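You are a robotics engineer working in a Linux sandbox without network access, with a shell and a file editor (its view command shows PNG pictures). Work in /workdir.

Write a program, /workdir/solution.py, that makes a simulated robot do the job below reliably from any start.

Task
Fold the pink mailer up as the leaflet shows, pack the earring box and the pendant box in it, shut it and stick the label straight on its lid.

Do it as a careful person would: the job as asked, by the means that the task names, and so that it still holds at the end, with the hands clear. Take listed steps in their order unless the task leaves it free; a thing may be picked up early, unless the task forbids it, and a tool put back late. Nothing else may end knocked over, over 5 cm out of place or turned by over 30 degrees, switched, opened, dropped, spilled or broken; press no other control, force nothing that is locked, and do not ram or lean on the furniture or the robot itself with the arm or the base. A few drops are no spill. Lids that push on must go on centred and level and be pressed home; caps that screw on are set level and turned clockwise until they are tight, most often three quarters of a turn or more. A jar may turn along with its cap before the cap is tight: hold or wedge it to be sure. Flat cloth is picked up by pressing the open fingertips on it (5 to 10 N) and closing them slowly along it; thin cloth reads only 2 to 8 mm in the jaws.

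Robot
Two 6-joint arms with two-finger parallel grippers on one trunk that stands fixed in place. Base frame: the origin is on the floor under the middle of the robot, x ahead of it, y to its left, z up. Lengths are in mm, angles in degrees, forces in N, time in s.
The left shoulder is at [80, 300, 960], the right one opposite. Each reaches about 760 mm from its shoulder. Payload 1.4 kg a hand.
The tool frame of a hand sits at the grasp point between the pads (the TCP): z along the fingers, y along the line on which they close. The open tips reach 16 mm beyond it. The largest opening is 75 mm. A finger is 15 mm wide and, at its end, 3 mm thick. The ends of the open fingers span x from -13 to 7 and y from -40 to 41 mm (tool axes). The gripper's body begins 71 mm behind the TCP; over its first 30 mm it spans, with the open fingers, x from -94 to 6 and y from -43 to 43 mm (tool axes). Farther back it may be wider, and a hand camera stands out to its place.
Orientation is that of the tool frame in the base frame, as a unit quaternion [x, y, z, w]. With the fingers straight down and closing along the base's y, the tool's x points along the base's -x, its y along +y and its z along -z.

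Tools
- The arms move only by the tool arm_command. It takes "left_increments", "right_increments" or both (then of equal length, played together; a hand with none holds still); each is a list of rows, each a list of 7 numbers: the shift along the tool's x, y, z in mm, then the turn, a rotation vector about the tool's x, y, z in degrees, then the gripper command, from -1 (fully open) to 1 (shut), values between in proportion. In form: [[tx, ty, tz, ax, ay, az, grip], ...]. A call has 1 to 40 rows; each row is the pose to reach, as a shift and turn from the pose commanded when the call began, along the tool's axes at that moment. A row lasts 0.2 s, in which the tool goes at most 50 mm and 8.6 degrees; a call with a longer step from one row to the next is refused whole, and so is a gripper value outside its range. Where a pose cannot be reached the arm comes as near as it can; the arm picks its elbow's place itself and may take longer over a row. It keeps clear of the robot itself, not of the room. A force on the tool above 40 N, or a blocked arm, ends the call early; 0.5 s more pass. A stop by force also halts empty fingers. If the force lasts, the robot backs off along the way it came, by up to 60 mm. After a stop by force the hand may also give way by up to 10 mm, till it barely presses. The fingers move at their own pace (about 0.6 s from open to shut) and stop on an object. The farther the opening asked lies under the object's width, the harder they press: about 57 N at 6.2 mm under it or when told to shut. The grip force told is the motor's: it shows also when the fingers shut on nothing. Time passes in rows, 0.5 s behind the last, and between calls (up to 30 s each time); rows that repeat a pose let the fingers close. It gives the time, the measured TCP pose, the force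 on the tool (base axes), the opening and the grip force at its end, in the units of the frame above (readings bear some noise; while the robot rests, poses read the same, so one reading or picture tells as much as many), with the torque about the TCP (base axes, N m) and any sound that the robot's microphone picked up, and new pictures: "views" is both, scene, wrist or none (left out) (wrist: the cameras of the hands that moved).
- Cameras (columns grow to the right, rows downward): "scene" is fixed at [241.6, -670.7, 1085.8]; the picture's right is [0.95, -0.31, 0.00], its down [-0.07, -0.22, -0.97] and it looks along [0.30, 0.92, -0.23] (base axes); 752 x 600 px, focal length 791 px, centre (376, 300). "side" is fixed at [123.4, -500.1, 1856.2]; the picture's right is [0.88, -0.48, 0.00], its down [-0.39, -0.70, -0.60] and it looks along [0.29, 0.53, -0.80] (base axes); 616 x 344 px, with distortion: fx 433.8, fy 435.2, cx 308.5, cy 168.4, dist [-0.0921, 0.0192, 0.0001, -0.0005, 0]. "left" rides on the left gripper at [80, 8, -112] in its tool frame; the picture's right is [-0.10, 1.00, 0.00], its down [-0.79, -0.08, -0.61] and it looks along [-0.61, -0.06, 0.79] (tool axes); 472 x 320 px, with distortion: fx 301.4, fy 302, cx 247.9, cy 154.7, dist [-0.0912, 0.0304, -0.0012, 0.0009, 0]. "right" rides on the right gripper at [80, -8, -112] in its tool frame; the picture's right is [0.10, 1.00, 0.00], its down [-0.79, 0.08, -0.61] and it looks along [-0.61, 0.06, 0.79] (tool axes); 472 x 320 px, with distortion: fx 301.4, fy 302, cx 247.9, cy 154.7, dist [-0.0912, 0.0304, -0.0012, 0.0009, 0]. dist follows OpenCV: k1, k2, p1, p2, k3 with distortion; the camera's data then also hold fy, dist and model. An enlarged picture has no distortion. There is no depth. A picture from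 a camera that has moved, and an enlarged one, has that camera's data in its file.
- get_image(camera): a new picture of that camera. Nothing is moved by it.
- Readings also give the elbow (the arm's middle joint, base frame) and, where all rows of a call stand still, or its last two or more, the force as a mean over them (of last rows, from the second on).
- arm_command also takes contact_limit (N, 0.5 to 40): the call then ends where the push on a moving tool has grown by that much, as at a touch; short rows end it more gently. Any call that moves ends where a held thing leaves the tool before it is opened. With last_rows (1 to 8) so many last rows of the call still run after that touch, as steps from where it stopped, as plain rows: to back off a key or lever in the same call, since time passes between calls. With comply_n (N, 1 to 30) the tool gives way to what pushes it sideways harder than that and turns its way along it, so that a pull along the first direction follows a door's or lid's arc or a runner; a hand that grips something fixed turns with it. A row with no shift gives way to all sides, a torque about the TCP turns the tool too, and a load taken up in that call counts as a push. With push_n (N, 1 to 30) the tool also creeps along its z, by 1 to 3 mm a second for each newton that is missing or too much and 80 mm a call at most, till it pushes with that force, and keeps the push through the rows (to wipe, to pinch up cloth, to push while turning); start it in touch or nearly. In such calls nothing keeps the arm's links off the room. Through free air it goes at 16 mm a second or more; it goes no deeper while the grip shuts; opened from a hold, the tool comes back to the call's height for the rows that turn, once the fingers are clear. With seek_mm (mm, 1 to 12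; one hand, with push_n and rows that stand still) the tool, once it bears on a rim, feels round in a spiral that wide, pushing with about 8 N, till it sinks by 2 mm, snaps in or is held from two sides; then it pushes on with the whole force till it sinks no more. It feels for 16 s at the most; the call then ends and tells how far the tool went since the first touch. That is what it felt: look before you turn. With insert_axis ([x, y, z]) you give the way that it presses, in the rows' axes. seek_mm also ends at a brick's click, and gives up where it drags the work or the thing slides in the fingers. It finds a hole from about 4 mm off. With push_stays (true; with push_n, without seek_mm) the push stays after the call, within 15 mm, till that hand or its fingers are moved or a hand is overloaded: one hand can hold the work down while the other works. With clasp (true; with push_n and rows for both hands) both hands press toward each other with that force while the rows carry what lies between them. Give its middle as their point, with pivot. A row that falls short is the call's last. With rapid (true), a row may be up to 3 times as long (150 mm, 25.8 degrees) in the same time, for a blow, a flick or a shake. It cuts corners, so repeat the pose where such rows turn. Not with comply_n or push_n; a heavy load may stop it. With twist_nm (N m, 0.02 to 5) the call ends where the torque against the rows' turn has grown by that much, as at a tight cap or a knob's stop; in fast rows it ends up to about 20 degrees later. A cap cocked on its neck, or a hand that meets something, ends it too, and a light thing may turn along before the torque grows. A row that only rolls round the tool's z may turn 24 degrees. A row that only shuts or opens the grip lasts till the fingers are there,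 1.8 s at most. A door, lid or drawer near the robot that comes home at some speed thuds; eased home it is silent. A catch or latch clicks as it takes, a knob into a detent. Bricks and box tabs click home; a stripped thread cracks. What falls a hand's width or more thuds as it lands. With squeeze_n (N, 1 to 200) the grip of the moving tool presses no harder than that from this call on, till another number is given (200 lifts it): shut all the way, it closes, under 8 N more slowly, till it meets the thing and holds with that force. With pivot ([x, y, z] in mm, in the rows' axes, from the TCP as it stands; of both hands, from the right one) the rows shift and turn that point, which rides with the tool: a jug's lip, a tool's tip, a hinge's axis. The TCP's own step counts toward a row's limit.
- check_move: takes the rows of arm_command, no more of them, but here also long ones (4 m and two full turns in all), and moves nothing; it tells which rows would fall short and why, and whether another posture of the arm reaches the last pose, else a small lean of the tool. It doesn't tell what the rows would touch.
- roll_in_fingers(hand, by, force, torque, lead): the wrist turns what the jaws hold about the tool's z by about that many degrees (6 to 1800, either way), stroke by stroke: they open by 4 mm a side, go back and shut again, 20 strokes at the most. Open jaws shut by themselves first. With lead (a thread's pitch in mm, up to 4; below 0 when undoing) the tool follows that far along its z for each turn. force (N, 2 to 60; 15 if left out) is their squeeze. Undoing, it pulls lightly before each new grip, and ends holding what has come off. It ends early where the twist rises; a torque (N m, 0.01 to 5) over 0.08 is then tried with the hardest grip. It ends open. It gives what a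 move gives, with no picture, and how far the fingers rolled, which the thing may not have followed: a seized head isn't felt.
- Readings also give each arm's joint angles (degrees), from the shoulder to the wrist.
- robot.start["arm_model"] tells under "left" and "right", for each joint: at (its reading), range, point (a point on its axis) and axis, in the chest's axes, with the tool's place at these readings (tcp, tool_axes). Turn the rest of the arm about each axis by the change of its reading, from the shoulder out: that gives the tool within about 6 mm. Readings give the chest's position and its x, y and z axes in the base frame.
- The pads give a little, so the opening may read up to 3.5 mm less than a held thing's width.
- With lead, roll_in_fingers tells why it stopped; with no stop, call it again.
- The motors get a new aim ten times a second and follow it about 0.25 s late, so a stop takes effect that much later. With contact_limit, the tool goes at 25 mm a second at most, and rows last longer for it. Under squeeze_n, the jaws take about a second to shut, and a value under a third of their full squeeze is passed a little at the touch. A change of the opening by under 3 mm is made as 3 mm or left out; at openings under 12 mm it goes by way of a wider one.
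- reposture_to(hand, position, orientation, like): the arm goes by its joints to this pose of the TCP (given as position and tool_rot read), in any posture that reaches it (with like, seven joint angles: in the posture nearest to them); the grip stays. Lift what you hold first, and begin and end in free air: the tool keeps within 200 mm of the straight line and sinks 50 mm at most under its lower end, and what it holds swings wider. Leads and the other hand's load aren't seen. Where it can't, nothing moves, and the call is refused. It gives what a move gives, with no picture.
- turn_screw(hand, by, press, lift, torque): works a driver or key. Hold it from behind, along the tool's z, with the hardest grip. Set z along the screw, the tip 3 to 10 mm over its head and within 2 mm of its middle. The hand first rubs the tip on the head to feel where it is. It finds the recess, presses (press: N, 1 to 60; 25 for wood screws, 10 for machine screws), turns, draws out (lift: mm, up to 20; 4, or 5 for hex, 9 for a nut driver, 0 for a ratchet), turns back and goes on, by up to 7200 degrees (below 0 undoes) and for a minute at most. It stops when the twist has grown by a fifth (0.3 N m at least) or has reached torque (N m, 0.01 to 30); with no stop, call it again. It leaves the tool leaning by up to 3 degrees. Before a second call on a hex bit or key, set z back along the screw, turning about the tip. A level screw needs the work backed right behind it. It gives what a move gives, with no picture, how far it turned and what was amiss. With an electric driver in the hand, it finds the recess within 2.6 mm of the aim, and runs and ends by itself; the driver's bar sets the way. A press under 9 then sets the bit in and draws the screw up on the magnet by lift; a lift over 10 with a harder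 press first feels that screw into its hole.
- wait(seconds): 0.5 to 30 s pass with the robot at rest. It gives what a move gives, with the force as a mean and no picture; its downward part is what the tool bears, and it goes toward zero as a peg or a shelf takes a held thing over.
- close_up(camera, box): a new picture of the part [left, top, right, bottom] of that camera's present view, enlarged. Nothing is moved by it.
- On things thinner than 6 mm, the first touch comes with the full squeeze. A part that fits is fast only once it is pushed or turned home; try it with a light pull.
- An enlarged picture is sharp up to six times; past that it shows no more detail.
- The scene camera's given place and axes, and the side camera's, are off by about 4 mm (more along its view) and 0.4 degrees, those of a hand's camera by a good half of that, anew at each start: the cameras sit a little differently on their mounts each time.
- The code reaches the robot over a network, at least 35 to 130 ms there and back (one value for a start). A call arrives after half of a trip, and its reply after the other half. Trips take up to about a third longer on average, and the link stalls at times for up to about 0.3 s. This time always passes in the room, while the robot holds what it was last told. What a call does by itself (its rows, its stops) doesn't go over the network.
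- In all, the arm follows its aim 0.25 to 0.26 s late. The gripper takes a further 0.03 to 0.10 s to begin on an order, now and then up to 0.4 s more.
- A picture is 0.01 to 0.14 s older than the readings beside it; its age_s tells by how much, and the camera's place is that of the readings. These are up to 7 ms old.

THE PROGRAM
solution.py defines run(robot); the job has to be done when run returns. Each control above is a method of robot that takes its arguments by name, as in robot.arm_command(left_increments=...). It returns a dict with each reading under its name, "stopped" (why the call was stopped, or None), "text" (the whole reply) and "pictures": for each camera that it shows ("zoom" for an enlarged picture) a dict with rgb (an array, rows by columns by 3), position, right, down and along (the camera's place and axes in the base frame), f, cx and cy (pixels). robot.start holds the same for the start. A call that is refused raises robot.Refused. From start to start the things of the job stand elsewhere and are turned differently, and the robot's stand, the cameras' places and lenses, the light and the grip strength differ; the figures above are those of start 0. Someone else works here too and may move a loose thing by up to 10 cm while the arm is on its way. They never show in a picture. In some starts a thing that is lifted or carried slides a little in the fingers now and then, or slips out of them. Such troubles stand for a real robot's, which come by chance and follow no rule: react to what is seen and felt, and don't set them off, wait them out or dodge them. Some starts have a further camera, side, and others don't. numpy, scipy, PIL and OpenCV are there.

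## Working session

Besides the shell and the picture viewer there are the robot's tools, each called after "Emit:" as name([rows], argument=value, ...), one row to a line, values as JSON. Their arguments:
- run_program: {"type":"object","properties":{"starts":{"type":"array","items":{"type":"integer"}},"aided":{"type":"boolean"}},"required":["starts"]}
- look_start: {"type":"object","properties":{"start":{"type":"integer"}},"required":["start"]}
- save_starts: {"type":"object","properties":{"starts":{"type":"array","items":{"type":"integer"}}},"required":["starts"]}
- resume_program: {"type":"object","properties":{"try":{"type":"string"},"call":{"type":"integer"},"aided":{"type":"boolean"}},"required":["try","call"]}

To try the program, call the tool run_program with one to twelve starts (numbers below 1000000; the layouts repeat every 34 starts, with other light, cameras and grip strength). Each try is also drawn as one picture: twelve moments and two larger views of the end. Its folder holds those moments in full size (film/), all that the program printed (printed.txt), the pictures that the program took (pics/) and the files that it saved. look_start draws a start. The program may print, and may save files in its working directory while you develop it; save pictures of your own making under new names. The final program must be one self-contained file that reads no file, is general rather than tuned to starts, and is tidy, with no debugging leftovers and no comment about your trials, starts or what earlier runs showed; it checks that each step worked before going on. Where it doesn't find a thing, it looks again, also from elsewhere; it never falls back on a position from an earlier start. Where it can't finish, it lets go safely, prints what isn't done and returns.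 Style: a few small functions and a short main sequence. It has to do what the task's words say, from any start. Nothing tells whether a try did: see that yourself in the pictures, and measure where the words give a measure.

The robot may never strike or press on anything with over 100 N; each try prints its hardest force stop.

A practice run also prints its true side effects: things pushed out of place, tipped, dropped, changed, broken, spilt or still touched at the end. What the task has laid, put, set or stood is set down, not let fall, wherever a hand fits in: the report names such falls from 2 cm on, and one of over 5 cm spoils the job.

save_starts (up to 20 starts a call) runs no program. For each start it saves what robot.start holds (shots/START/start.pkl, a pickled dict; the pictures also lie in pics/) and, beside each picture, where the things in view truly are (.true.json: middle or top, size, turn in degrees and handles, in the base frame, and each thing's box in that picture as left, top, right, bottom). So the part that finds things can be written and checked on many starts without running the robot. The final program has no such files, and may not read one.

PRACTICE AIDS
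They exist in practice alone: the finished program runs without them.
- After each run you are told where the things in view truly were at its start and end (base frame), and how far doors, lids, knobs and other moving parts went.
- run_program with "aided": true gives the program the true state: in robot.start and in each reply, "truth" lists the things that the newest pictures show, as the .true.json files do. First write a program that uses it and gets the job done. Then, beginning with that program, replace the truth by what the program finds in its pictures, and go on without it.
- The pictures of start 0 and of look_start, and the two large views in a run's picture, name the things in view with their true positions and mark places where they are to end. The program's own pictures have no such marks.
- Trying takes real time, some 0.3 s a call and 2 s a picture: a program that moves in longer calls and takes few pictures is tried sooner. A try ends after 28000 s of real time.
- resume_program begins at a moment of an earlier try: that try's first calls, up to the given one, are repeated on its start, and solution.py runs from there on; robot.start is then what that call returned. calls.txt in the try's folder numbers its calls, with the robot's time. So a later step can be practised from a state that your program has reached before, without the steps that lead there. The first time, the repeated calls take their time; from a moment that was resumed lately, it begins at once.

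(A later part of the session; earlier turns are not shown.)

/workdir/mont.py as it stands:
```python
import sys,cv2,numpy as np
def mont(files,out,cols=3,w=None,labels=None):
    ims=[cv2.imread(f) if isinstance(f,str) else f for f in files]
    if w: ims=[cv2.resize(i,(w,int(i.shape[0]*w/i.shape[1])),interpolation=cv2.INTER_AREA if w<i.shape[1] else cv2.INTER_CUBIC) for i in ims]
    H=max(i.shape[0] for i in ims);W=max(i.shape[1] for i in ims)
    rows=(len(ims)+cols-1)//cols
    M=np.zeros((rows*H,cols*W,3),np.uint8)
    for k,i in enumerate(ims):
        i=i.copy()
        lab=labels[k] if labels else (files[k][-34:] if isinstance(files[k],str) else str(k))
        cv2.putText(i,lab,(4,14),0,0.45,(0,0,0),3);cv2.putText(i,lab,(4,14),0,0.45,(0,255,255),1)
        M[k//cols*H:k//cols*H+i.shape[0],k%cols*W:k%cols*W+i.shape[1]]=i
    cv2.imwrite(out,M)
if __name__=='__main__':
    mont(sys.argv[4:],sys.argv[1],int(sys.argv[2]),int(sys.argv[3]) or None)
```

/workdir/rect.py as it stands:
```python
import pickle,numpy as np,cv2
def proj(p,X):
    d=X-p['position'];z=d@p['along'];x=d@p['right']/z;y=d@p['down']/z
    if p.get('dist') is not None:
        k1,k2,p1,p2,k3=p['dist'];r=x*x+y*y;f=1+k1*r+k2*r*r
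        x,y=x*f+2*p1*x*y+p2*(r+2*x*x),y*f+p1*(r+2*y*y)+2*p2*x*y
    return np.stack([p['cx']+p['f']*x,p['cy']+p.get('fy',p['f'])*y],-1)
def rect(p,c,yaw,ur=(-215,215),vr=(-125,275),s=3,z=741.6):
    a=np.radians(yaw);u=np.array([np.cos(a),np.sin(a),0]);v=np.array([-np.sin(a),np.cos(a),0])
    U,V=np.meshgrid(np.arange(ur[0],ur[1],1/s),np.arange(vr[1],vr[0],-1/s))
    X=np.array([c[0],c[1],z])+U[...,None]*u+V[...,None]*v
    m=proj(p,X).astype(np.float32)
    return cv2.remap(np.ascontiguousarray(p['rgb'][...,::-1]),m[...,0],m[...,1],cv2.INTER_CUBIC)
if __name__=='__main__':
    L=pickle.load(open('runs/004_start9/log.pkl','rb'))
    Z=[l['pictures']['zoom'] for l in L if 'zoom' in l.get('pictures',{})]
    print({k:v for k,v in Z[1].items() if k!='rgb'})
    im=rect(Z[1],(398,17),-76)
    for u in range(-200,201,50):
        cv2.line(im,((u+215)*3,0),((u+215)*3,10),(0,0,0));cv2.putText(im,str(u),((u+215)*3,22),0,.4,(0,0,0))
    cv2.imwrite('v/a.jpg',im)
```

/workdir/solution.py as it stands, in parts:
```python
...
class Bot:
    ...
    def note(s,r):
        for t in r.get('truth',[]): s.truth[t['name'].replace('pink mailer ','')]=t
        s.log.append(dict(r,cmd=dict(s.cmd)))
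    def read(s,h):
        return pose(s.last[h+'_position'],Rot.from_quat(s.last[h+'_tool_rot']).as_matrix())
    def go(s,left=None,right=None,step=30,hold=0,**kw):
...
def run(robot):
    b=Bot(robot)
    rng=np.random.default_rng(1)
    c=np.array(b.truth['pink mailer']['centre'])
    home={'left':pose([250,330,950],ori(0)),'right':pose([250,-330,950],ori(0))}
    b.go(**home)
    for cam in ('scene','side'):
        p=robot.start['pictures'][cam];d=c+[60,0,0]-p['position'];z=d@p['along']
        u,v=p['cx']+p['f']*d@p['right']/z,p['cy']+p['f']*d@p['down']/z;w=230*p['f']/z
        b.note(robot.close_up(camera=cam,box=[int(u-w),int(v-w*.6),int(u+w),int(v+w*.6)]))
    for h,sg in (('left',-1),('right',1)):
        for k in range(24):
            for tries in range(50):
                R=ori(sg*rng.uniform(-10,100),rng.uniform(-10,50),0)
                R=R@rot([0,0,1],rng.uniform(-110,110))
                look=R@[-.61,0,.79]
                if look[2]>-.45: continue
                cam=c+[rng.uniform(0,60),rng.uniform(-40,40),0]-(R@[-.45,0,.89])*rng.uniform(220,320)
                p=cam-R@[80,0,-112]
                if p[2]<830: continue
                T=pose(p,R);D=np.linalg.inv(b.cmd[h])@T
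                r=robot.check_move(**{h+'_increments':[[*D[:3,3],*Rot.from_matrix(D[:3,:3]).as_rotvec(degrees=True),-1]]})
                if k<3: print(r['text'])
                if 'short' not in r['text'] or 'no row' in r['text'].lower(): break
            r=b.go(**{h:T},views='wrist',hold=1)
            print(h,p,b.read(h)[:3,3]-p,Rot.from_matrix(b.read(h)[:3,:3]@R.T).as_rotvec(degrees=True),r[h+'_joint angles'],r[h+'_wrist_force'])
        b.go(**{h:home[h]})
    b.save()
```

```bash
cd /workdir; cat > src/a_arm.py <<'E'
import time
import cv2
import numpy as np
from scipy import ndimage
from scipy.optimize import least_squares
from scipy.spatial.transform import Rotation

HANDS = ('left', 'right')
TABLE = 740.0
X, Y, Z = np.eye(3)
JOINTS = [0, 1, 3, 4, 5, 6]
FRICTION_LAG = np.array([0.35, 1.2, 0.8, 1.0, 0.85, 1.0])


def unit(v):
    v = np.asarray(v, float)
    return v / np.linalg.norm(v, axis=-1, keepdims=True)


def turn(axis, degrees):
    return cv2.Rodrigues(np.asarray(axis, float) * np.radians(degrees))[0]


def turn_of(R):
    return Rotation.from_matrix(R[:3, :3]).as_rotvec(degrees=True)


def pose(position=(0, 0, 0), R=np.eye(3)):
    T = np.eye(4)
    T[:3, :3], T[:3, 3] = R, position
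    return T


def inverse(T):
    return pose(-T[:3, :3].T @ T[:3, 3], T[:3, :3].T)


def apply(T, points):
    return np.asarray(points, float) @ T[:3, :3].T + T[:3, 3]


def shifted(T, shift):
    return pose(T[:3, 3] + shift, T[:3, :3])


def between(A, B, t):
    return pose(A[:3, 3] * (1 - t) + B[:3, 3] * t, A[:3, :3] @ turn(turn_of(inverse(A) @ B), t))


def apart(A, B):
    return np.linalg.norm(A[:3, 3] - B[:3, 3]), np.linalg.norm(turn_of(inverse(A) @ B))


class Arm:
    def __init__(self, name, start):
        model, chest = start['arm_model'][name], np.array(start['chest position'])
        self.name = name
        self.zero = np.array(model['at'])[JOINTS]
        self.points = np.array(model['point'])[JOINTS] + chest
        self.axes = unit(np.array(model['axis'])[JOINTS])
        self.low, self.high = np.array(model['range'])[JOINTS].T
        self.tool = pose(np.array(model['tcp']) + chest, Rotation.from_matrix(np.transpose(model['tool_axes'])).as_matrix())
        self.offsets = np.zeros(6)
        self.read(start)
        self.aim = self.joints.copy()
        self.way = np.zeros(6)
        self.opening = min(75.0, self.width)

    def read(self, reply):
        self.joints = np.array(reply[self.name + '_joint angles'])[JOINTS]
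        self.width = reply[self.name + '_width']
        self.force = np.array(reply[self.name + '_wrist_force'])

    def chain(self, joints):
        R, t, points, axes = np.eye(3), np.zeros(3), np.empty((6, 3)), np.empty((6, 3))
        for i, angle in enumerate(joints - self.zero):
            points[i], axes[i] = R @ self.points[i] + t, R @ self.axes[i]
            R = R @ turn(self.axes[i], angle)
            t = points[i] - R @ self.points[i]
        return pose(t, R) @ self.tool, points, axes

    def forward(self, joints):
        return self.chain(joints)[0]

    def jacobian(self, joints):
        T, points, axes = self.chain(joints)
        return T, np.radians(np.hstack([np.cross(axes, T[:3, 3] - points), np.degrees(axes)])).T

    def solve(self, target, joints):
        weight = np.array([1, 1, 1, 3, 3, 3.0])
        for _ in range(30):
            T, J = self.jacobian(joints)
            error = weight * np.r_[target[:3, 3] - T[:3, 3], turn_of(target[:3, :3] @ T[:3, :3].T)]
            if error @ error < 0.005:
                break
            J = J * weight[:, None]
            step = np.linalg.solve(J.T @ J + 0.02 * np.eye(6), J.T @ error)
            joints = np.clip(joints + step * min(1, 25 / abs(step).max()), self.low + self.offsets + 2, self.high + self.offsets - 2)
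        return joints, np.linalg.norm(error)

    @property
    def pose(self):
        return self.forward(self.joints + self.offsets)


class Body:
    def __init__(self, robot):
        self.robot = robot
        self.arms = {hand: Arm(hand, robot.start) for hand in HANDS}

    def heard(self, reply):
        for arm in self.arms.values():
            arm.read(reply)
        self.reply = reply

    def send(self, aims, **options):
        count = max(map(len, aims.values()))
        for first in range(0, count, 40):
            rows = {}
            for hand, joints in aims.items():
                arm = self.arms[hand]
                part = (joints + joints[-1:] * count)[first:min(count, first + 40)]
                steps = [inverse(arm.forward(arm.aim)) @ arm.forward(q) for q in part]
                rows[hand + '_increments'] = [np.r_[T[:3, 3], turn_of(T), 1 - arm.opening / 37.5].tolist() for T in steps]
                arm.aim = part[-1]
            self.heard(self.robot.arm_command(**rows, **options))
            if self.reply['stopped']:
                for hand in aims:
                    self.arms[hand].aim = self.arms[hand].joints.copy()
                return False
        return True

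    def move(self, step=25, **paths):
        paths = {hand: list(np.reshape(path, (-1, 4, 4))) for hand, path in paths.items()}
        now = {hand: self.arms[hand].pose for hand in paths}
        dense = {hand: [] for hand in paths}
        for k in range(max(map(len, paths.values()))):
            goal = {hand: path[min(k, len(path) - 1)] for hand, path in paths.items()}
            count = int(max(max(np.divide(apart(now[hand], goal[hand]), (step, 5))) for hand in paths)) + 1
            for hand in paths:
                dense[hand] += [between(now[hand], goal[hand], (i + 1) / count) for i in range(count)]
            now = goal
        aims = {}
        for hand, poses in dense.items():
            arm = self.arms[hand]
            joints, aims[hand] = arm.joints + arm.offsets, []
            for T in poses:
                new, miss = arm.solve(T, joints)
                if miss > 2:
                    print('unreachable', hand, T[:3, 3], new, miss)
                arm.way = np.clip(arm.way + (new - joints) / 0.1, -1, 1)
                joints = new
                aims[hand].append(joints - arm.offsets + FRICTION_LAG * arm.way)
            arm.goal = joints - arm.offsets
        return self.send(aims)
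E
cat > src/dev0.py <<'E'
import pickle
np.set_printoptions(precision=2,suppress=True,linewidth=200)
LOG=[];TRUTH={}
class Spy:
    def __init__(s,r):
        s.r=r;s.start=r.start;s.Refused=r.Refused;s.n=0;s.note('start',{},r.start)
    def note(s,name,kw,r):
        for t in r.get('truth',[]): TRUTH[t['name'].replace('pink mailer ','')]=t
        LOG.append(dict(r,call=name,kw=kw,n=s.n))
        if r.get('stopped'): print('STOPPED',s.n,r['stopped'])
    def __getattr__(s,name):
        def f(**kw):
            r=getattr(s.r,name)(**kw);s.n+=1;s.note(name,kw,r);return r
        return f
DOWN=np.diag([-1.,1,-1])
def ori(yaw,pitch=0,roll=0):
    return turn(Z,yaw)@turn(Y,-pitch)@DOWN@turn(Z,roll)
def zoom(robot,cam,P,half):
    p=robot.start['pictures'][cam];d=np.array(P)-p['position'];z=d@p['along'];H,W=p['rgb'].shape[:2]
    u,v=p['cx']+p['f']*d@p['right']/z,p['cy']+p['f']*d@p['down']/z;w=half*p['f']/z
    return robot.close_up(camera=cam,box=[int(max(0,u-w)),int(max(0,v-w*H/W)),int(min(W,u+w)),int(min(H,v+w*H/W))])
def run(robot):
    robot=Spy(robot)
    try: main(robot)
    finally: pickle.dump(LOG,open('log.pkl','wb'))
E
cat > e2.py <<'E'
def main(robot):
    b=Body(robot);A=b.arms['right']
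    A.offsets=np.array([0.62,0.19,-0.3,0.36,1.87,-2.42]);b.arms['left'].offsets=np.array([1.22,-1.65,2.79,-3.69,1.26,-0.47])
    cam=robot.start['pictures']['scene']['position']
    P=np.array([430,-330,900.])
    d=unit(P-cam);zz=unit(-Z+d*(d@Z))
    b.move(left=pose([250,450,1000],ori(0)))
    for name,R in (('y',np.c_[np.cross(d,zz),d,zz]),('x',np.c_[-d,np.cross(zz,-d),zz])):
        A.opening=75
        b.move(right=pose(P,R));print(name,A.joints-A.goal)
        for op in ((75,0) if name=='x' else (0,)):
            A.opening=op;b.send({'right':[A.aim]*3})
            for c,hf in ((-110,200),(-35,75)):
                zoom(robot,'scene',apply(A.pose,[-20,0,c]),hf);LOG[-1]['T']=A.pose;LOG[-1]['name']=name
    # tracking
    rng=np.random.default_rng(0)
    T=pose([400,-50,850],ori(40,25));b.move(right=T)
    for size,step in ((40,25),(20,5),(5,3),(2,3)):
        for k in range(8):
            T2=shifted(T,rng.normal(size=3)*size*.6);q0=A.joints.copy()
            b.move(right=T2,step=step);print(size,'dq',A.goal-q0,'err',A.joints-A.goal,A.pose[:3,3]-T2[:3,3])
    q0=A.joints.copy();b.heard(robot.wait(seconds=5));print(A.joints-q0)
    # press on the table
    T=pose([330,-270,775],ori(0,0));b.move(right=[shifted(T,Z*80),T])
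    for k in range(12):
        T=shifted(A.forward(A.aim+A.offsets),-Z*5);q,_=A.solve(T,A.aim+A.offsets)
        b.send({'right':[q-A.offsets]});print(T[:3,3],A.pose[:3,3],A.force,A.joints-A.aim)
    print(b.reply['text'],[t['name'] for t in b.reply.get('truth',[])])
    b.move(right=shifted(T,Z*100));print(A.joints-A.goal)
E
cat src/a_arm.py src/dev0.py e2.py > solution.py
```

```text
(no output)
```

Emit:
run_program(starts=[9], aided=true)

```text
start 9: the program crashed; ended at 74 s after 60 calls; force stops 0; side effects: none; picture: runs/005_start9/film.png
truly, at the start (base frame, mm): pink mailer middle [398.0, 17.0, 741.0], turned -76.0 degrees; earring box middle [448.0, 272.0, 749.0], turned 8.0 degrees; pink mailer inside top [402.0, 18.0, 742.0], turned -76.0 degrees; pendant box middle [369.0, 354.0, 749.0], turned 118.0 degrees; label middle [578.0, -217.0, 802.0], turned -81.0 degrees; black clay slug middle [435.0, -420.0, 747.0], turned -90.0 degrees; white clay slug middle [435.0, -485.0, 747.0], turned -90.0 degrees; pink mailer left inner wall middle [355.0, 183.0, 741.0], turned to -0.0 degrees (shut 90.0, open 0.0); pink mailer left front ear middle [297.0, 95.0, 741.0], turned to -0.0 degrees (shut 90.0, open 0.0); pink mailer left wall top middle [363.0, 154.0, 741.0], turned to -0.0 degrees (shut 90.0, open 0.0); pink mailer left outer wall middle [370.0, 124.0, 741.0], turned to -0.0 degrees (shut 90.0, open 0.0); purple clay slug middle [505.0, -425.0, 747.0], turned -90.0 degrees; pink clay slug middle [505.0, -490.0, 747.0], turned -90.0 degrees; pink mailer left back ear middle [449.0, 134.0, 741.0], turned to 0.0 degrees (shut 90.0, open 0.0); pink mailer front wall middle [321.0, -3.0, 741.0], turned to 0.0 degrees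 (shut 90.0, open 0.0); daisy clay bead middle [435.0, 370.0, 748.0], turned -90.0 degrees
truly, at the end (base frame, mm): pink mailer middle [398.0, 17.0, 741.0], turned -76.0 degrees; earring box middle [448.0, 272.0, 749.0], turned 8.0 degrees; pink mailer inside top [402.0, 18.0, 742.0], turned -76.0 degrees; pendant box middle [369.0, 354.0, 749.0], turned 118.0 degrees; label middle [578.0, -217.0, 802.0], turned -81.0 degrees; pink mailer right inner wall middle [441.0, -149.0, 741.0], turned to -0.0 degrees (shut 90.0, open 0.0); pink mailer right front ear middle [347.0, -100.0, 741.0], turned to -0.0 degrees (shut 90.0, open 0.0); pink mailer right wall top middle [433.0, -120.0, 741.0], turned to -0.0 degrees (shut 90.0, open 0.0); black clay slug middle [435.0, -420.0, 747.0], turned -90.0 degrees; pink mailer right outer wall middle [426.0, -89.0, 741.0], turned to -0.0 degrees (shut 90.0, open 0.0); purple clay slug middle [505.0, -425.0, 747.0], turned -90.0 degrees; label stand middle [580.0, -217.0, 771.0], turned -81.0 degrees; pink mailer front wall middle [321.0, -3.0, 741.0], turned to 0.0 degrees (shut 90.0, open 0.0); pink mailer right back ear middle [499.0, -61.0, 741.0], turned to 0.0 degrees (shut 90.0, open 0.0); pen finial middle [425.0, 500.0, 747.0], turned -90.0 degrees; brass spacer bead middle [435.0, 430.0, 744.0], turned -90.0 degrees
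truly, parts that move: pink mailer left inner wall turns from 90 (shut) to 0 (open) degrees: -0 at the start, -0 to -0 on the way, -0 at the end; pink mailer left front ear turns from 90 (shut) to 0 (open) degrees: -0 at the start, -0 to -0 on the way, -0 at the end; pink mailer left wall top turns from 90 (shut) to 0 (open) degrees: -0 at the start, -0 to -0 on the way, -0 at the end; pink mailer left outer wall turns from 90 (shut) to 0 (open) degrees: -0 at the start, -0 to -0 on the way, -0 at the end; pink mailer left back ear turns from 90 (shut) to 0 (open) degrees: 0 at the start, 0 to 0 on the way, 0 at the end; pink mailer front wall turns from 90 (shut) to 0 (open) degrees: 0 at the start, 0 to 0 on the way, 0 at the end; pink mailer right inner wall turns from 90 (shut) to 0 (open) degrees: -0 at the start, -0 to -0 on the way, -0 at the end; pink mailer right wall top turns from 90 (shut) to 0 (open) degrees: -0 at the start, -0 to -0 on the way, -0 at the end
274.11  717.26] [ 330.11 -272.42  752.89] [-3.3 -0.7 30.7] [ 0.01 -5.95 -1.9   7.69 -0.48 -0.37]
[ 324.33 -274.12  712.27] [ 328.71 -272.54  750.62] [-2.5 -1.4 31.8] [ 0.01 -6.44 -1.89  8.56 -0.48 -0.37]
[ 324.28 -274.12  707.28] [ 329.37 -272.01  750.5 ] [-2.9 -0.1 35.5] [ 0.11 -7.23 -2.15  9.71 -0.48 -0.37]
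time_s: 74.2
left_position: [251.2, 453.2, 1005.2]
left_tool_rot: [-0.011, 1.0, -0.015, -0.01]
left_wrist_force: [-0.4, -0.8, 0.6]
left_torque: [-0.03, -0.01, 0.04]
left_width: 75.0
left_grip_force: 0.0
left_joint angles: [-33.7, 3.9, 0.0, 95.1, 82.9, 89.2, -32.5]
left_elbow: [91.0, 320.9, 1222.9]
right_position: [328.6, -267.7, 750.3]
right_tool_rot: [0.032, 0.999, 0.012, -0.012]
right_wrist_force: [-2.9, -0.1, 35.5]
right_torque: [-0.08, -0.31, 0.0]
right_width: 0.0
right_grip_force: 36.6
right_joint angles: [4.6, 31.7, 0.0, 122.6, 26.8, 88.5, 8.2]
right_elbow: [218.1, -287.0, 1185.0]
right joints allow a turn about the tool's z of: [110.0, -130.0]
chest position: [-0.3, 0.3, 960.0]
chest axes: [[1.0, 0.0, 0.0004], [0.0, 1.0, -0.0003], [-0.0004, 0.0003, 1.0]] ['pink mailer', 'earring box', 'pink mailer inside', 'pendant box', 'label', 'pink mailer right inner wall', 'pink mailer right front ear', 'pink mailer right wall top', 'black clay slug', 'pink mailer right outer wall', 'purple clay slug', 'white clay slug', 'label stand', 'pink mailer front wall', 'pink mailer right back ear', 'pink clay slug']
Traceback (most recent call last):
  File "solution.py", line 179, in run
    try: main(robot)
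         ~~~~^^^^^^^
  File "solution.py", line 209, in main
    b.move(right=shifted(T,Z*100));print(A.joints-A.goal)
    ~~~~~~^^^^^^^^^^^^^^^^^^^^^^^^
  File "solution.py", line 155, in move
    return self.send(aims)
           ~~~~~~~~~^^^^^^
  File "solution.py", line 126, in send
    self.heard(self.robot.arm_command(**rows, **options))
               ~~~~~~~~~~~~~~~~~~~~~~^^^^^^^^^^^^^^^^^^^
  File "solution.py", line 168, in f
    r=getattr(s.r,name)(**kw);s.n+=1;s.note(name,kw,r);return r
Refused: row 1 steps farther than a row can; nothing moved
```

```bash
cd /workdir; R=$(ls -d runs/* | tail -1); head -36 $R/printed.txt; cat > hand.py <<'E'
import pickle,sys,numpy as np,cv2
from rect import proj
from mont import mont
L=pickle.load(open(sys.argv[1]+'/log.pkl','rb'));ims=[]
for k,l in enumerate([l for l in L if 'T' in l]):
    p=l['pictures']['zoom'];big=k%2==0
    s=1.7 if big else 4.5
    ar=np.arange(-180,180,1/s) if big else (np.arange(-105,31,1/s) if l['name']=='y' else np.arange(-68,68,1/s))
    zr=np.arange(-280,30,1/s) if big else np.arange(-95,22,1/s)
    A,Zz=np.meshgrid(ar,zr);P=np.stack([A,0*A,Zz] if l['name']=='y' else [0*A,A,Zz],-1)
    m=proj(p,P@l['T'][:3,:3].T+l['T'][:3,3]).astype(np.float32)
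    im=cv2.remap(np.ascontiguousarray(p['rgb'][...,::-1]),m[...,0],m[...,1],cv2.INTER_CUBIC);im=(255*(im/255.)**.6).astype(np.uint8)
    g=50 if big else 10
    for a in range(-300,300,g):
        x=int((a-ar[0])*s);y=int((a-zr[0])*s)
        if 0<=x<im.shape[1]: im[::4,x]=(0,0,255);cv2.putText(im,str(a),(x,im.shape[0]-3),0,.35,(255,0,0))
        if 0<=y<im.shape[0]: im[y,::4]=(0,0,255);cv2.putText(im,str(a),(0,y),0,.35,(255,0,0))
    ims.append(im)
mont(ims[0::2]+ims[1::2],'v/a.jpg',3)
E
python3 hand.py $R
```

```text
y [ 0.02  0.11 -0.19  0.31 -0.23 -0.97]
x [ 0.2   0.59 -0.24 -0.19 -0.43  0.63]
40 dq [-1.01 -1.33 -2.47  3.01 -0.21  0.26] err [-0.39  0.53  0.07 -0.31 -0.29  0.74] [ 0.84 -1.24 -3.69]
40 dq [-0.73 -1.11  2.44 -1.58 -0.18 -1.76] err [ 0.03  0.41 -0.24  0.68 -0.02  0.16] [-1.96 -0.84 -2.29]
40 dq [  1.72  10.64 -10.61  -0.92   0.76   1.44] err [ 0.48  0.26 -0.09 -0.38  0.34  0.46] [-0.73  3.43 -1.21]
40 dq [  0.45 -16.    19.62  -3.44   0.05   0.38] err [ 0.35  0.4  -0.32  0.34  0.45  0.42] [-0.99  0.97 -1.37]
40 dq [ 3.49  0.77  7.03 -8.25  1.17  3.05] err [0.21 0.23 0.17 1.15 0.03 0.15] [-5.83 -3.19 -3.37]
40 dq [-5.01  1.71 -9.08  5.86 -2.05 -4.49] err [-0.09 -0.01 -0.32  0.14  0.15 -0.01] [ 1.87 -0.02  1.52]
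40 dq [  2.12   8.23 -13.32   5.25   0.7    1.85] err [ 0.08 -0.33  0.72 -0.85  0.1  -0.05] [-0.3   0.13 -0.3 ]
40 dq [-6.58 -1.54 -0.68  2.9  -2.83 -5.85] err [-0.22  0.14 -0.12  0.6   0.43  0.45] [-0.36 -3.3  -1.08]
20 dq [ 3.94 -0.35  4.81 -5.23  1.13  2.93] err [ 0.16  0.15  0.29 -0.07  0.47  0.57] [-1.67 -0.92 -2.47]
20 dq [ 0.94 -5.48  4.81  0.26 -0.01  0.42] err [ 0.06  0.48 -0.01  0.14  0.31  0.48] [-1.11 -0.95 -3.38]
20 dq [ 0.4   0.15  0.24 -1.01 -0.12 -0.06] err [ 0.2  -0.05  0.36 -0.09  0.02  0.16] [-2.34  0.17 -1.32]
20 dq [-1.22  2.96 -6.27  3.1  -0.45 -1.09] err [ 0.02 -0.26  0.67  0.1  -0.15 -0.61] [-3.25 -2.17 -1.62]
20 dq [ 0.73 -2.96  2.83 -0.39  0.47  1.29] err [ 0.17  0.06  0.57 -0.61  0.23  0.31] [-1.28  0.05 -2.63]
20 dq [-3.95  1.88 -5.61  3.84 -1.82 -3.74] err [-0.05 -0.08  0.41 -0.04 -0.18 -0.26] [-1.73 -1.16 -1.46]
20 dq [ 3.06  3.81 -2.35 -1.85  1.45  3.  ] err [-0.06  0.09  0.55 -0.45 -0.05  0.2 ] [-1.22 -1.08 -3.01]
20 dq [ 2.68 -3.99  0.37  3.38  1.15  2.17] err [ 0.02  0.19  0.53 -0.18  0.05  0.33] [-2.24 -1.41 -3.94]
5 dq [-2.37  1.55  2.39 -4.44 -1.04 -2.46] err [-0.23 -0.05  0.31 -0.06 -0.56 -0.54] [-0.92 -1.28 -1.11]
5 dq [ 0.54 -1.91  2.43 -0.72  0.69  0.82] err [ 0.06  0.01  0.27 -0.18  0.01  0.28] [-1.13 -0.07 -1.28]
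5 dq [ 0.1   0.15 -0.34  0.08  0.06 -0.13] err [-0.   -0.05  0.34 -0.18  0.04  0.13] [-0.98 -0.78 -1.19]
5 dq [-1.07  0.76 -0.59 -0.26 -0.49 -1.1 ] err [-0.13 -0.16  0.49 -0.24 -0.31 -0.2 ] [-1.25 -1.13 -1.03]
5 dq [ 0.42 -1.06 -0.48  1.44  0.43  0.46] err [-0.02  0.06  0.38  0.06 -0.03  0.14] [-2.16 -1.52 -2.39]
5 dq [ 0.57  1.   -0.44 -1.06  0.26  0.36] err [ 0.13  0.2   0.04 -0.04  0.24  0.14] [-0.62 -0.02 -1.6 ]
5 dq [-0.31  0.86 -2.33  1.26 -0.31 -0.31] err [ 0.01  0.04  0.23  0.34 -0.19 -0.29] [-2.56 -1.36 -1.77]
5 dq [ 0.52 -2.27  3.09 -1.43  0.41  0.78] err [ 0.18  0.47 -0.19  0.03  0.29  0.22] [-0.27  0.56 -2.37]
2 dq [-0.96  0.64 -1.5   0.57 -0.62 -0.93] err [ 0.06 -0.04  0.5   0.13  0.02 -0.27] [-2.98 -1.91 -2.4 ]
2 dq [ 0.17 -0.3   0.27 -0.57  0.07  0.48] err [ 0.03  0.2   0.03  0.07 -0.07  0.12] [-1.   -0.07 -1.62]
2 dq [ 0.21  0.5  -0.86  0.04  0.18  0.09] err [ 0.09 -0.    0.26 -0.44  0.12  0.41] [-0.19  0.67 -0.8 ]
2 dq [-0.36 -0.3   0.59 -0.09 -0.23 -0.65] err [ 0.16  0.2   0.01 -0.21  0.23 -0.15] [ 0.11  0.55 -1.25]
2 dq [ 0.05 -0.38 -0.25  0.62 -0.15  0.34] err [-0.15  0.38  0.15  0.28 -0.35  0.26] [-2.35 -1.56 -3.68]
2 dq [-0.31 -0.21 -0.75  0.16  0.16 -0.68] err [-0.19  0.21  0.15  0.44 -0.06 -0.42] [-1.61 -3.04 -2.65]
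2 dq [ 0.68  0.05  0.1  -0.96  0.26  0.87] err [ 0.02 -0.05 -0.1  -0.04  0.24  0.03] [1.01 0.1  0.94]
2 dq [-0.16 -0.38  0.31  0.26 -0.29 -0.16] err [-0.14  0.38  0.09 -0.06 -0.01 -0.14] [-0.14 -1.49 -3.03]
[ 0.  -0.1  0.1  0.2 -0.1 -0.1]
[ 324.74 -274.08  762.16] [ 329.02 -272.23  767.71] [ 0.  -0.4  1.8] [ 0.01 -0.76 -0.73  0.83 -0.58 -0.37]
```

View /workdir/v/a.jpg

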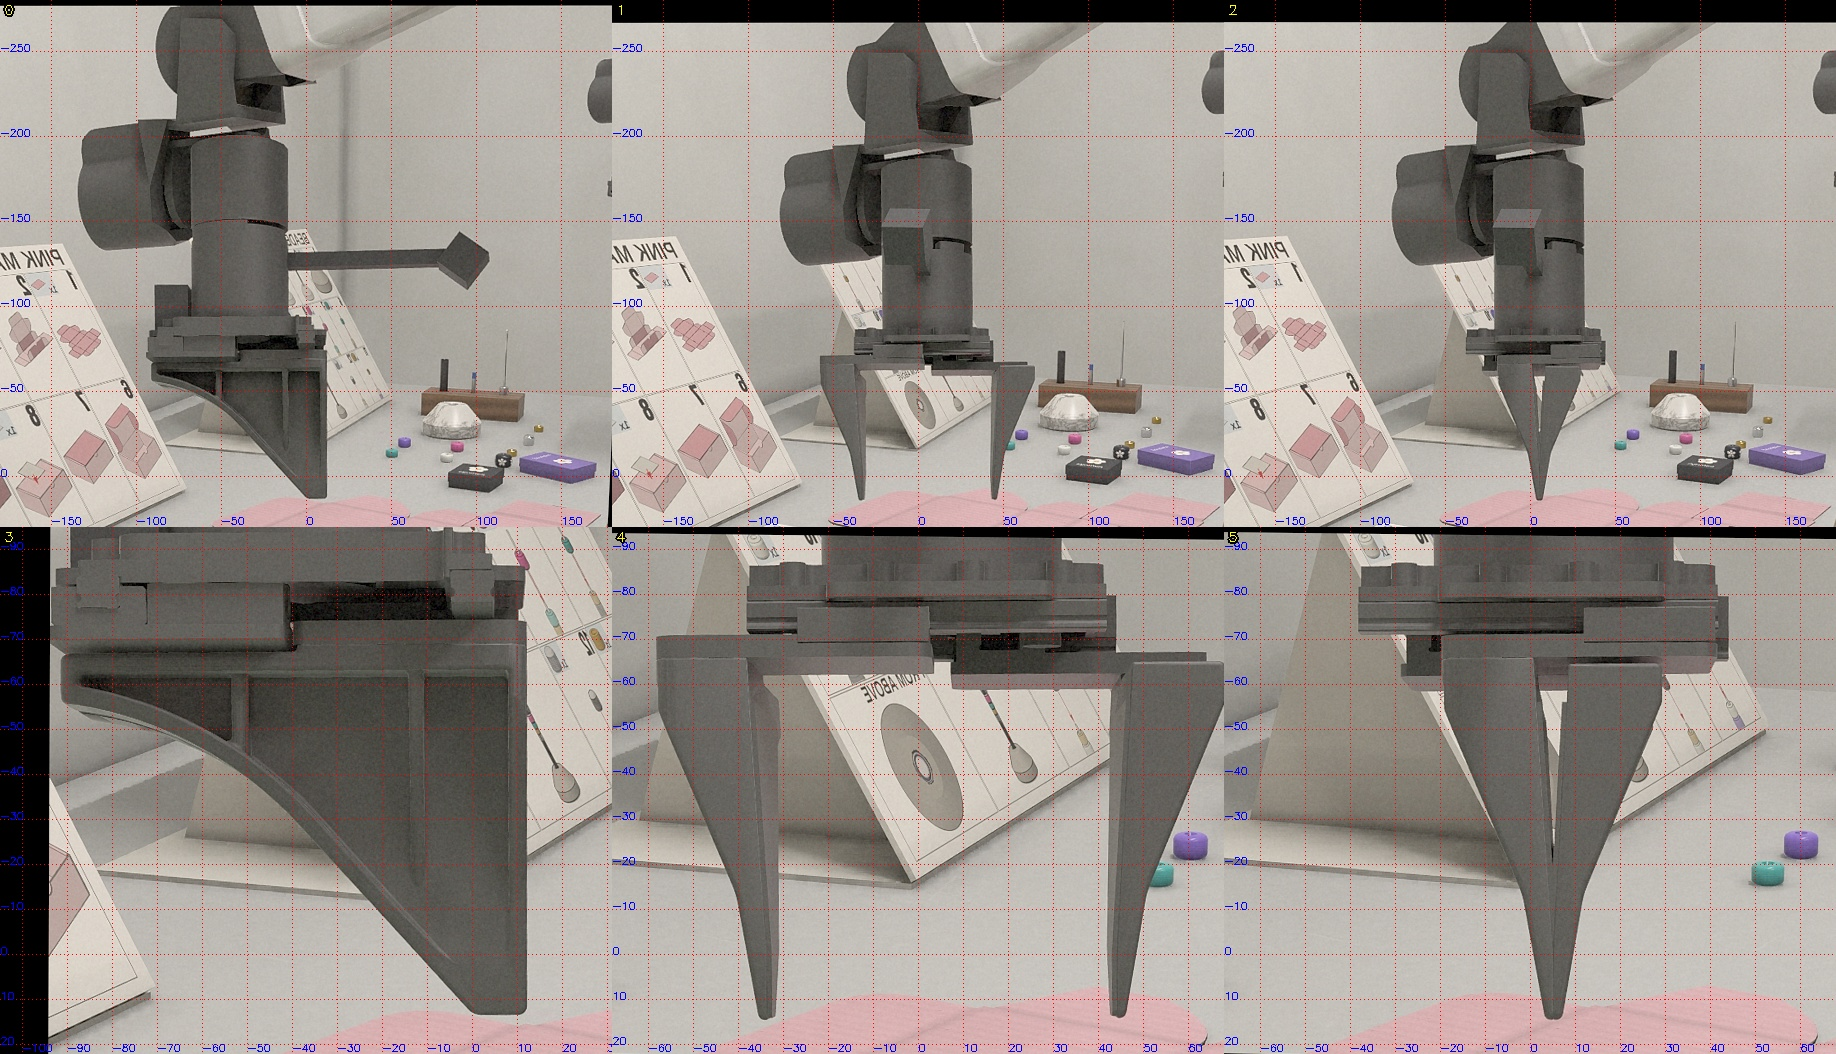

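```bash
cd /workdir; sed -n 36,46p runs/005_start9/printed.txt; python3 - <<'E'
s=open('src/a_arm.py').read()
s=s.replace('''        count = max(map(len, aims.values()))
        for first in range(0, count, 40):
            rows = {}
            for hand, joints in aims.items():
                arm = self.arms[hand]
                part = (joints + joints[-1:] * count)[first:min(count, first + 40)]
''','''        aims = self.short_rows(aims)
        for first in range(0, max(map(len, aims.values())), 40):
            rows = {}
            for hand, joints in aims.items():
                arm = self.arms[hand]
                part = joints[first:first + 40]
''')
s=s.replace('''    def send(self''','''    def short_rows(self, aims):
        rows = {hand: [self.arms[hand].aim] for hand in aims}
        for k in range(max(map(len, aims.values()))):
            ends = {hand: (rows[hand][-1], aim[min(k, len(aim) - 1)]) for hand, aim in aims.items()}
            size = max(max(np.divide(apart(*map(self.arms[hand].forward, ends[hand])), (44, 7.6))) for hand in aims)
            for hand in aims:
                rows[hand] += list(np.linspace(*ends[hand], int(size) + 2)[1:])
        return {hand: rows[hand][1:] for hand in aims}

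    def send(self''')
s+='''
    def settle(self, hand, tolerance=1.0, tries=3):
        arm = self.arms[hand]
        for _ in range(tries):
            error = arm.goal - arm.joints
            if apart(arm.forward(arm.goal), arm.forward(arm.joints))[0] < tolerance:
                break
            off = abs(error) > 0.08
            way = np.sign(error)
            lag = arm.aim - arm.joints
            aim = np.where(off, arm.goal + way * np.maximum(way * lag, 0.7 * FRICTION_LAG), arm.aim)
            arm.way = np.where(off, way, arm.way)
            self.send({hand: [aim]})
'''
s=s.replace("[0.35, 1.2, 0.8, 1.0, 0.85, 1.0]","[0.25, 1.1, 0.75, 0.9, 0.7, 0.75]")
open('src/a_arm.py','w').write(s)
E
cat >> src/dev0.py <<'E'
SHORT={'front wall':'F','back wall':'B','lid':'Lid','tuck flap':'Tk','left front ear':'lFE','right front ear':'rFE','left back ear':'lBE','right back ear':'rBE','left outer wall':'lO','left wall top':'lT','left inner wall':'lI','right outer wall':'rO','right wall top':'rT','right inner wall':'rI','left lid wing':'lW','right lid wing':'rW'}
def ang(l=None):
    l=l or LOG[-1]
    T={t['name'].replace('pink mailer ',''):t for t in l.get('truth',[])}
    m=T.get('pink mailer')
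    return (f"M{m['centre'][0]:.0f},{m['centre'][1]:.0f},{m['centre'][2]:.0f},{m['yaw']:.0f},{m['tilt']:.0f} " if m else '')+' '.join(f"{s}{T[n]['now']:.0f}" for n,s in SHORT.items() if n in T and abs(T[n]['now'])>.5)
def true_frame():
    m=TRUTH['pink mailer'];return pose([*m['centre'][:2],TABLE],turn(Z,m['yaw']))
E
cat > e3.py <<'E'
def main(robot):
    b=Body(robot);A=b.arms['right'];L=b.arms['left']
    A.offsets=np.array([0.62,0.19,-0.3,0.36,1.87,-2.42]);L.offsets=np.array([1.22,-1.65,2.79,-3.69,1.26,-0.47])
    M=true_frame();I=inverse(M)
    def at(p,R,tip=(1,0,16)): return M@pose(np.array(p)-R@tip,R)
    A.opening=L.opening=0
    RL=ori(20,30,0)
    b.move(left=at([-50,0,80],RL),right=at([215,0,120],ori(170,30)))
    b.move(left=at([-50,0,10],RL));b.move(left=at([-50,0,-10],RL),step=4);print(apply(I@L.pose,[1,0,16]),L.force)
    robot.get_image(camera='right');robot.get_image(camera='side')
    for name,R,tip,op in (('back15',ori(180,15,180),(6.5,0,16),0),('spatula35',ori(180,55,90),(1,0,16),0),('side20',ori(180,20,90),(1,0,16),0),('spatopen',ori(180,60,90),(1,-38.5,16),75),('slope60',ori(180,60,0),(6.5,0,16),0)):
        print('==',name);A.opening=op
        if name=='back15': R=ori(180,15,130)
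        if name=='spatopen' and (R@Y)[2]<0: tip=(1,38.5,16)
        b.move(right=at([222,-25,50],R,tip));b.move(right=at([222,-25,8],R,tip));b.settle('right')
        pts=[(222,-5),(205,-5),(185,-4)]+[(143.5+40*np.cos(a),40*np.sin(a)) for a in np.radians([3,8,15,25])]+[(230,10)]
        for u,w in pts:
            q,_=A.solve(at([u,-25,w],R,tip),A.joints+A.offsets);q=q-A.offsets
            A.way=np.clip(A.way+(q-A.goal)/.1,-1,1);A.goal=q
            b.send({'right':list(np.linspace(A.aim,q+A.way*FRICTION_LAG,4)[1:])})
            print(round(u),round(w),apply(I@A.pose,tip),ang())
        b.move(right=at([230,-25,50],R,tip))
        if TRUTH['right inner wall']['now']>5: break
    zoom(robot,'scene',apply(M,[150,0,20]),100)
E
cat src/a_arm.py src/dev0.py e3.py > solution.py
```

```text
[ 324.74 -274.08  762.16] [ 329.02 -272.23  767.71] [ 0.  -0.4  1.8] [ 0.01 -0.76 -0.73  0.83 -0.58 -0.37]
[ 324.7  -274.09  757.17] [ 329.15 -272.21  761.95] [-0.4 -0.1  0.6] [ 0.01 -0.62 -0.71  0.69 -0.58 -0.37]
[ 324.66 -274.09  752.19] [ 329.77 -272.16  757.3 ] [-0.9  0.6  1.8] [ 0.01 -0.61 -0.88  0.83 -0.58 -0.37]
[ 324.62 -274.09  747.2 ] [ 330.54 -272.09  754.95] [1.2 0.  6.9] [ 0.01 -1.2  -0.82  1.07 -0.58 -0.37]
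[ 324.58 -274.1   742.21] [ 330.18 -272.12  754.51] [-2.1  0.1 10.3] [ 0.01 -2.01 -0.94  2.1  -0.58 -0.37]
[ 324.54 -274.1   737.22] [ 330.6  -272.08  754.43] [-1.3 -0.9 15.6] [ 0.01 -2.94 -1.04  3.02 -0.58 -0.37]
[ 324.49 -274.1   732.23] [ 331.02 -272.34  754.19] [-2.   0.  19.3] [ 0.01 -3.77 -1.21  4.03 -0.48 -0.37]
[ 324.45 -274.11  727.24] [ 330.66 -272.37  753.75] [-2.8 -0.9 21.9] [ 0.01 -4.62 -1.27  5.03 -0.48 -0.37]
[ 324.41 -274.11  722.25] [ 330.95 -272.34  753.72] [-2.4 -0.9 26.1] [ 0.01 -5.38 -1.6   6.31 -0.48 -0.37]
[ 324.37 -274.11  717.26] [ 330.11 -272.42  752.89] [-3.3 -0.7 30.7] [ 0.01 -5.95 -1.9   7.69 -0.48 -0.37]
[ 324.33 -274.12  712.27] [ 328.71 -272.54  750.62] [-2.5 -1.4 31.8] [ 0.01 -6.44 -1.89  8.56 -0.48 -0.37]
```

Emit:
run_program(starts=[9], aided=true)

```text
start 9: the program ran to its end; ended at 91 s after 73 calls; force stops 0; side effects: mailer is still touched; picture: runs/006_start9/film.png
truly, at the start (base frame, mm): pink mailer middle [398.0, 17.0, 741.0], turned -76.0 degrees; earring box middle [448.0, 272.0, 749.0], turned 8.0 degrees; pink mailer inside top [402.0, 18.0, 742.0], turned -76.0 degrees; pendant box middle [369.0, 354.0, 749.0], turned 118.0 degrees; label middle [578.0, -217.0, 802.0], turned -81.0 degrees; black clay slug middle [435.0, -420.0, 747.0], turned -90.0 degrees; white clay slug middle [435.0, -485.0, 747.0], turned -90.0 degrees; pink mailer left inner wall middle [355.0, 183.0, 741.0], turned to -0.0 degrees (shut 90.0, open 0.0); pink mailer left front ear middle [297.0, 95.0, 741.0], turned to -0.0 degrees (shut 90.0, open 0.0); pink mailer left wall top middle [363.0, 154.0, 741.0], turned to -0.0 degrees (shut 90.0, open 0.0); pink mailer left outer wall middle [370.0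, 124.0, 741.0], turned to -0.0 degrees (shut 90.0, open 0.0); purple clay slug middle [505.0, -425.0, 747.0], turned -90.0 degrees; pink clay slug middle [505.0, -490.0, 747.0], turned -90.0 degrees; pink mailer left back ear middle [449.0, 134.0, 741.0], turned to 0.0 degrees (shut 90.0, open 0.0); pink mailer front wall middle [321.0, -3.0, 741.0], turned to 0.0 degrees (shut 90.0, open 0.0); daisy clay bead middle [435.0, 370.0, 748.0], turned -90.0 degrees
truly, at the end (base frame, mm): pink mailer middle [413.0, 10.0, 741.0], turned -77.0 degrees; earring box middle [448.0, 272.0, 749.0], turned 8.0 degrees; pink mailer inside top [417.0, 11.0, 742.0], turned -77.0 degrees; pendant box middle [369.0, 354.0, 749.0], turned 118.0 degrees; label middle [578.0, -218.0, 802.0], turned -80.0 degrees; pink mailer left outer wall middle [389.0, 118.0, 741.0], turned to 0.0 degrees (shut 90.0, open 0.0); pink mailer left wall top middle [382.0, 148.0, 741.0], turned to -0.0 degrees (shut 90.0, open 0.0); pink mailer left front ear middle [315.0, 91.0, 741.0], turned to 0.0 degrees (shut 90.0, open 0.0); pink mailer right inner wall middle [450.0, -158.0, 743.0], turned to 0.9 degrees (shut 90.0, open 0.0); pink mailer left back ear middle [467.0, 125.0, 741.0], turned to 0.0 degrees (shut 90.0, open 0.0); pink mailer front wall middle [335.0, -7.0, 741.0], turned to 0.1 degrees (shut 90.0, open 0.0); pink mailer back wall middle [491.0, 28.0, 741.0], turned to 0.0 degrees (shut 90.0, open 0.0); pink mailer right wall top middle [443.0, -128.0, 742.0], turned to 0.8 degrees (shut 90.0, open 0.0); pink mailer left inner wall middle [376.0, 178.0, 741.0], turned to -0.0 degrees (shut 90.0, open 0.0); pink mailer right outer wall middle [437.0, -97.0, 741.0], turned to 0.6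 degrees (shut 90.0, open 0.0); pink mailer right front ear middle [358.0, -105.0, 741.0], turned to -0.0 degrees (shut 90.0, open 0.0)
truly, parts that move: pink mailer left inner wall turns from 90 (shut) to 0 (open) degrees: -0 at the start, -0 to -0 on the way, -0 at the end; pink mailer left front ear turns from 90 (shut) to 0 (open) degrees: -0 at the start, -0 to -0 on the way, 0 at the end; pink mailer left wall top turns from 90 (shut) to 0 (open) degrees: -0 at the start, -0 to -0 on the way, -0 at the end; pink mailer left outer wall turns from 90 (shut) to 0 (open) degrees: -0 at the start, -0 to -0 on the way, 0 at the end; pink mailer left back ear turns from 90 (shut) to 0 (open) degrees: 0 at the start, 0 to 0 on the way, 0 at the end; pink mailer front wall turns from 90 (shut) to 0 (open) degrees: 0 at the start, 0 to 0.1 on the way, 0.1 at the end; pink mailer back wall turns from 90 (shut) to 0 (open) degrees: -0 at the start, -0 to -0 on the way, 0 at the end; pink mailer right inner wall turns from 90 (shut) to 0 (open) degrees: -0 at the start, -0 to 1.2 on the way, 0.9 at the end
.8  -22.63   7.13] M408,9,741,-76,0 
183 6 [182.54 -25.39   8.12] M408,8,741,-76,0 
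182 10 [181.6  -27.98   9.34] M408,8,741,-76,0 
180 17 [178.47 -30.39  13.37] M408,8,741,-76,0 
230 10 [229.82 -28.05  10.43] M408,8,741,-76,0 
== spatula35
222 -5 [222.52 -21.66   1.72] M409,8,741,-76,0 
205 -5 [215.43 -21.73   2.22] M409,7,741,-76,0 
185 -4 [210.29 -21.55   2.55] M409,8,741,-76,0 
183 2 [208.62 -21.65   3.16] M410,9,741,-76,0 
183 6 [208.19 -22.64   3.16] M410,10,741,-76,0 
182 10 [207.15 -23.54   3.41] M410,10,741,-77,0 
180 17 [177.37 -29.39  12.39] M410,11,741,-77,0 
230 10 [229.25 -23.27  10.5 ] M411,10,741,-77,0 
== side20
222 -5 [223.37 -20.23  -0.  ] M411,10,741,-77,0 
205 -5 [220.17 -19.96   0.22] M411,10,741,-77,0 
185 -4 [209.89 -17.93   0.51] M411,10,741,-77,0 
183 2 [210.13 -19.69   0.9 ] M411,10,741,-77,0 
183 6 [209.41 -20.34   1.42] M411,10,741,-77,0 
182 10 [209.38 -20.12   3.95] M411,10,741,-77,0 rT1 rI1
180 17 [178.44 -27.1   12.82] M411,10,741,-77,0 rT1 rI1
230 10 [229.88 -26.79  11.53] M411,10,741,-77,0 rT1 rI1
== spatopen
222 -5 [221.47 -25.69   1.87] M411,10,741,-77,0 rT1 rI1
205 -5 [215.86 -24.71   2.57] M411,9,741,-77,0 rT1 rI1
185 -4 [209.   -22.57   2.71] M411,9,741,-77,0 rT1 rI1
183 2 [208.53 -23.45   2.6 ] M411,10,741,-77,0 rT1 rI1
183 6 [208.24 -23.18   2.94] M411,10,741,-77,0 rT1 rI1
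182 10 [208.23 -23.26   3.24] M411,10,741,-77,0 rT1 rI1
180 17 [207.8  -24.64   3.68] M411,10,741,-78,0 rT1 rI1
230 10 [233.83 -28.31   8.36] M412,10,741,-77,0 rT1 rI1
== slope60
unreachable right [ 430.02 -214.75  803.63] [  -4.72   50.86   85.77   72.41   34.9  -118.42] 17.586332697541827
unreachable right [ 426.44 -214.89  781.01] [  -4.7    53.75   86.36   69.18   34.89 -118.42] 8.634061615637764
unreachable right [ 430.02 -214.75  761.63] [  -4.72   56.46   86.1    66.47   34.9  -118.42] 17.586332697542076
222 -5 [221.26 -30.82  12.01] M412,10,741,-77,0 rT1 rI1
205 -5 [217.58 -33.16   7.54] M412,10,741,-77,0 rT1 rI1
185 -4 [210.24 -31.69  -0.05] M412,10,741,-77,0 
183 2 [210.02 -32.54   0.35] M412,10,741,-77,0 
183 6 [210.15 -32.09   0.49] M412,10,741,-77,0 
182 10 [209.2  -32.37   1.04] M412,10,741,-77,0 
180 17 [209.09 -31.53   2.61] M413,10,741,-77,0 rT1 rI1
230 10 [231.64 -28.72  10.44] M413,10,741,-77,0 rO1 rT1 rI1
unreachable right [ 430.66 -223.6   783.89] [  -5.78   54.23   84.45   71.26   35.64 -118.42] 11.555249695082301
unreachable right [ 431.95 -222.51  803.63] [  -5.78   51.73   84.23   74.37   35.42 -118.42] 22.53791565153156
```

```bash
cd /workdir; R=$(ls -d runs/* | tail -1); head -20 $R/printed.txt
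```

```text
[-43.11   3.19   3.05] [-4.6  3.4 10.2]
== back15
222 -5 [221.57 -21.58   1.2 ] M408,9,741,-76,0 
205 -5 [219.55 -21.21   1.68] M408,9,741,-76,0 
185 -4 [206.1  -18.24   2.55] M408,9,741,-76,0 
183 2 [183.8  -22.63   7.13] M408,9,741,-76,0 
183 6 [182.54 -25.39   8.12] M408,8,741,-76,0 
182 10 [181.6  -27.98   9.34] M408,8,741,-76,0 
180 17 [178.47 -30.39  13.37] M408,8,741,-76,0 
230 10 [229.82 -28.05  10.43] M408,8,741,-76,0 
== spatula35
222 -5 [222.52 -21.66   1.72] M409,8,741,-76,0 
205 -5 [215.43 -21.73   2.22] M409,7,741,-76,0 
185 -4 [210.29 -21.55   2.55] M409,8,741,-76,0 
183 2 [208.62 -21.65   3.16] M410,9,741,-76,0 
183 6 [208.19 -22.64   3.16] M410,10,741,-76,0 
182 10 [207.15 -23.54   3.41] M410,10,741,-77,0 
180 17 [177.37 -29.39  12.39] M410,11,741,-77,0 
230 10 [229.25 -23.27  10.5 ] M411,10,741,-77,0 
== side20
```

```bash
cd /workdir; python3 - <<'E'
s=open('src/a_arm.py').read()
s=s.replace("def move(self, step=25, **paths):","def move(self, step=25, push=None, **paths):")
s=s.replace('''            for T in poses:
                new, miss''','''            pushes = np.linspace(arm.push, np.zeros(3) if push is None else push, len(poses) + 1)[1:]
            for T, arm.push in zip(poses, pushes):
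                new, miss''')
s=s.replace('''joints - arm.offsets + FRICTION_LAG * arm.way)''','''joints - arm.offsets + FRICTION_LAG * arm.way + arm.give(joints, arm.push))''')
s=s.replace('''        self.way = np.zeros(6)
''','''        self.way = np.zeros(6)
        self.push = np.zeros(3)
''')
s=s.replace('''    @property
''','''    def give(self, joints, force):
        return np.degrees(np.degrees(force @ self.jacobian(joints)[1][:3]) / 1000 / STIFFNESS)

    @property
''')
s=s.replace("FRICTION_LAG =","STIFFNESS = np.array([80, 80, 80, 10, 10, 10.0])\nFRICTION_LAG =")
open('src/a_arm.py','w').write(s)
E
cat > e3.py <<'E'
def main(robot):
    b=Body(robot);A=b.arms['right'];L=b.arms['left']
    A.offsets=np.array([0.62,0.19,-0.3,0.36,1.87,-2.42]);L.offsets=np.array([1.22,-1.65,2.79,-3.69,1.26,-0.47])
    M=true_frame();I=inverse(M);Rm=M[:3,:3]
    def at(p,R,tip=(1,0,16)): return M@pose(np.array(p)-R@tip,R)
    A.opening=L.opening=0
    RL=ori(20,30,0)
    b.move(left=at([-50,0,80],RL),right=at([215,0,120],ori(170,30)))
    b.move(left=at([-50,0,10],RL));b.move(left=at([-50,0,2],RL),step=3,push=-Z*14);print(apply(I@L.pose,[1,0,16]),L.force)
    robot.get_image(camera='right');robot.get_image(camera='side')
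    for name,R,tip,op,fx,fz in (('side20',ori(180,20,90),(1,0,16),0,4,2),('spatula35',ori(180,55,90),(1,0,16),0,5,2),('spatopen',ori(180,66,90),(1,-38.5,16),75,5,2),('spatopen',ori(180,66,90),(1,-38.5,16),75,8,4),('slope50',ori(180,50,20),(6.5,0,16),0,5,2)):
        print('==',name);A.opening=op
        if name=='spatopen' and (R@Y)[2]<0: tip=(1,38.5,16)
        b.move(right=at([212,-25,50],R,tip));b.move(right=at([212,-25,8],R,tip));b.settle('right')
        pts=[(212,0,0,fz),(202,0,fx,fz),(202,0,fx,0)]+[(202,w,fx,0) for w in (1,2,4,6,9,13)]
        for u,w,x,z in pts:
            b.move(right=at([u,-25,w],R,tip),step=3,push=Rm@[-x,0,-z])
            p=apply(I@A.pose,tip);print(round(u),round(w),p,A.force@Rm,ang())
            if w==0 and z==0: zoom(robot,'scene',apply(M,[200,-25,5]),60)
            if p[0]<190: break
        b.move(right=at([230,-25,40],R,tip))
        print(ang())
        if TRUTH['right inner wall']['now']>3: break
    zoom(robot,'scene',apply(M,[150,0,20]),100)
E
cat src/a_arm.py src/dev0.py e3.py > solution.py
```

```text
(no output)
```

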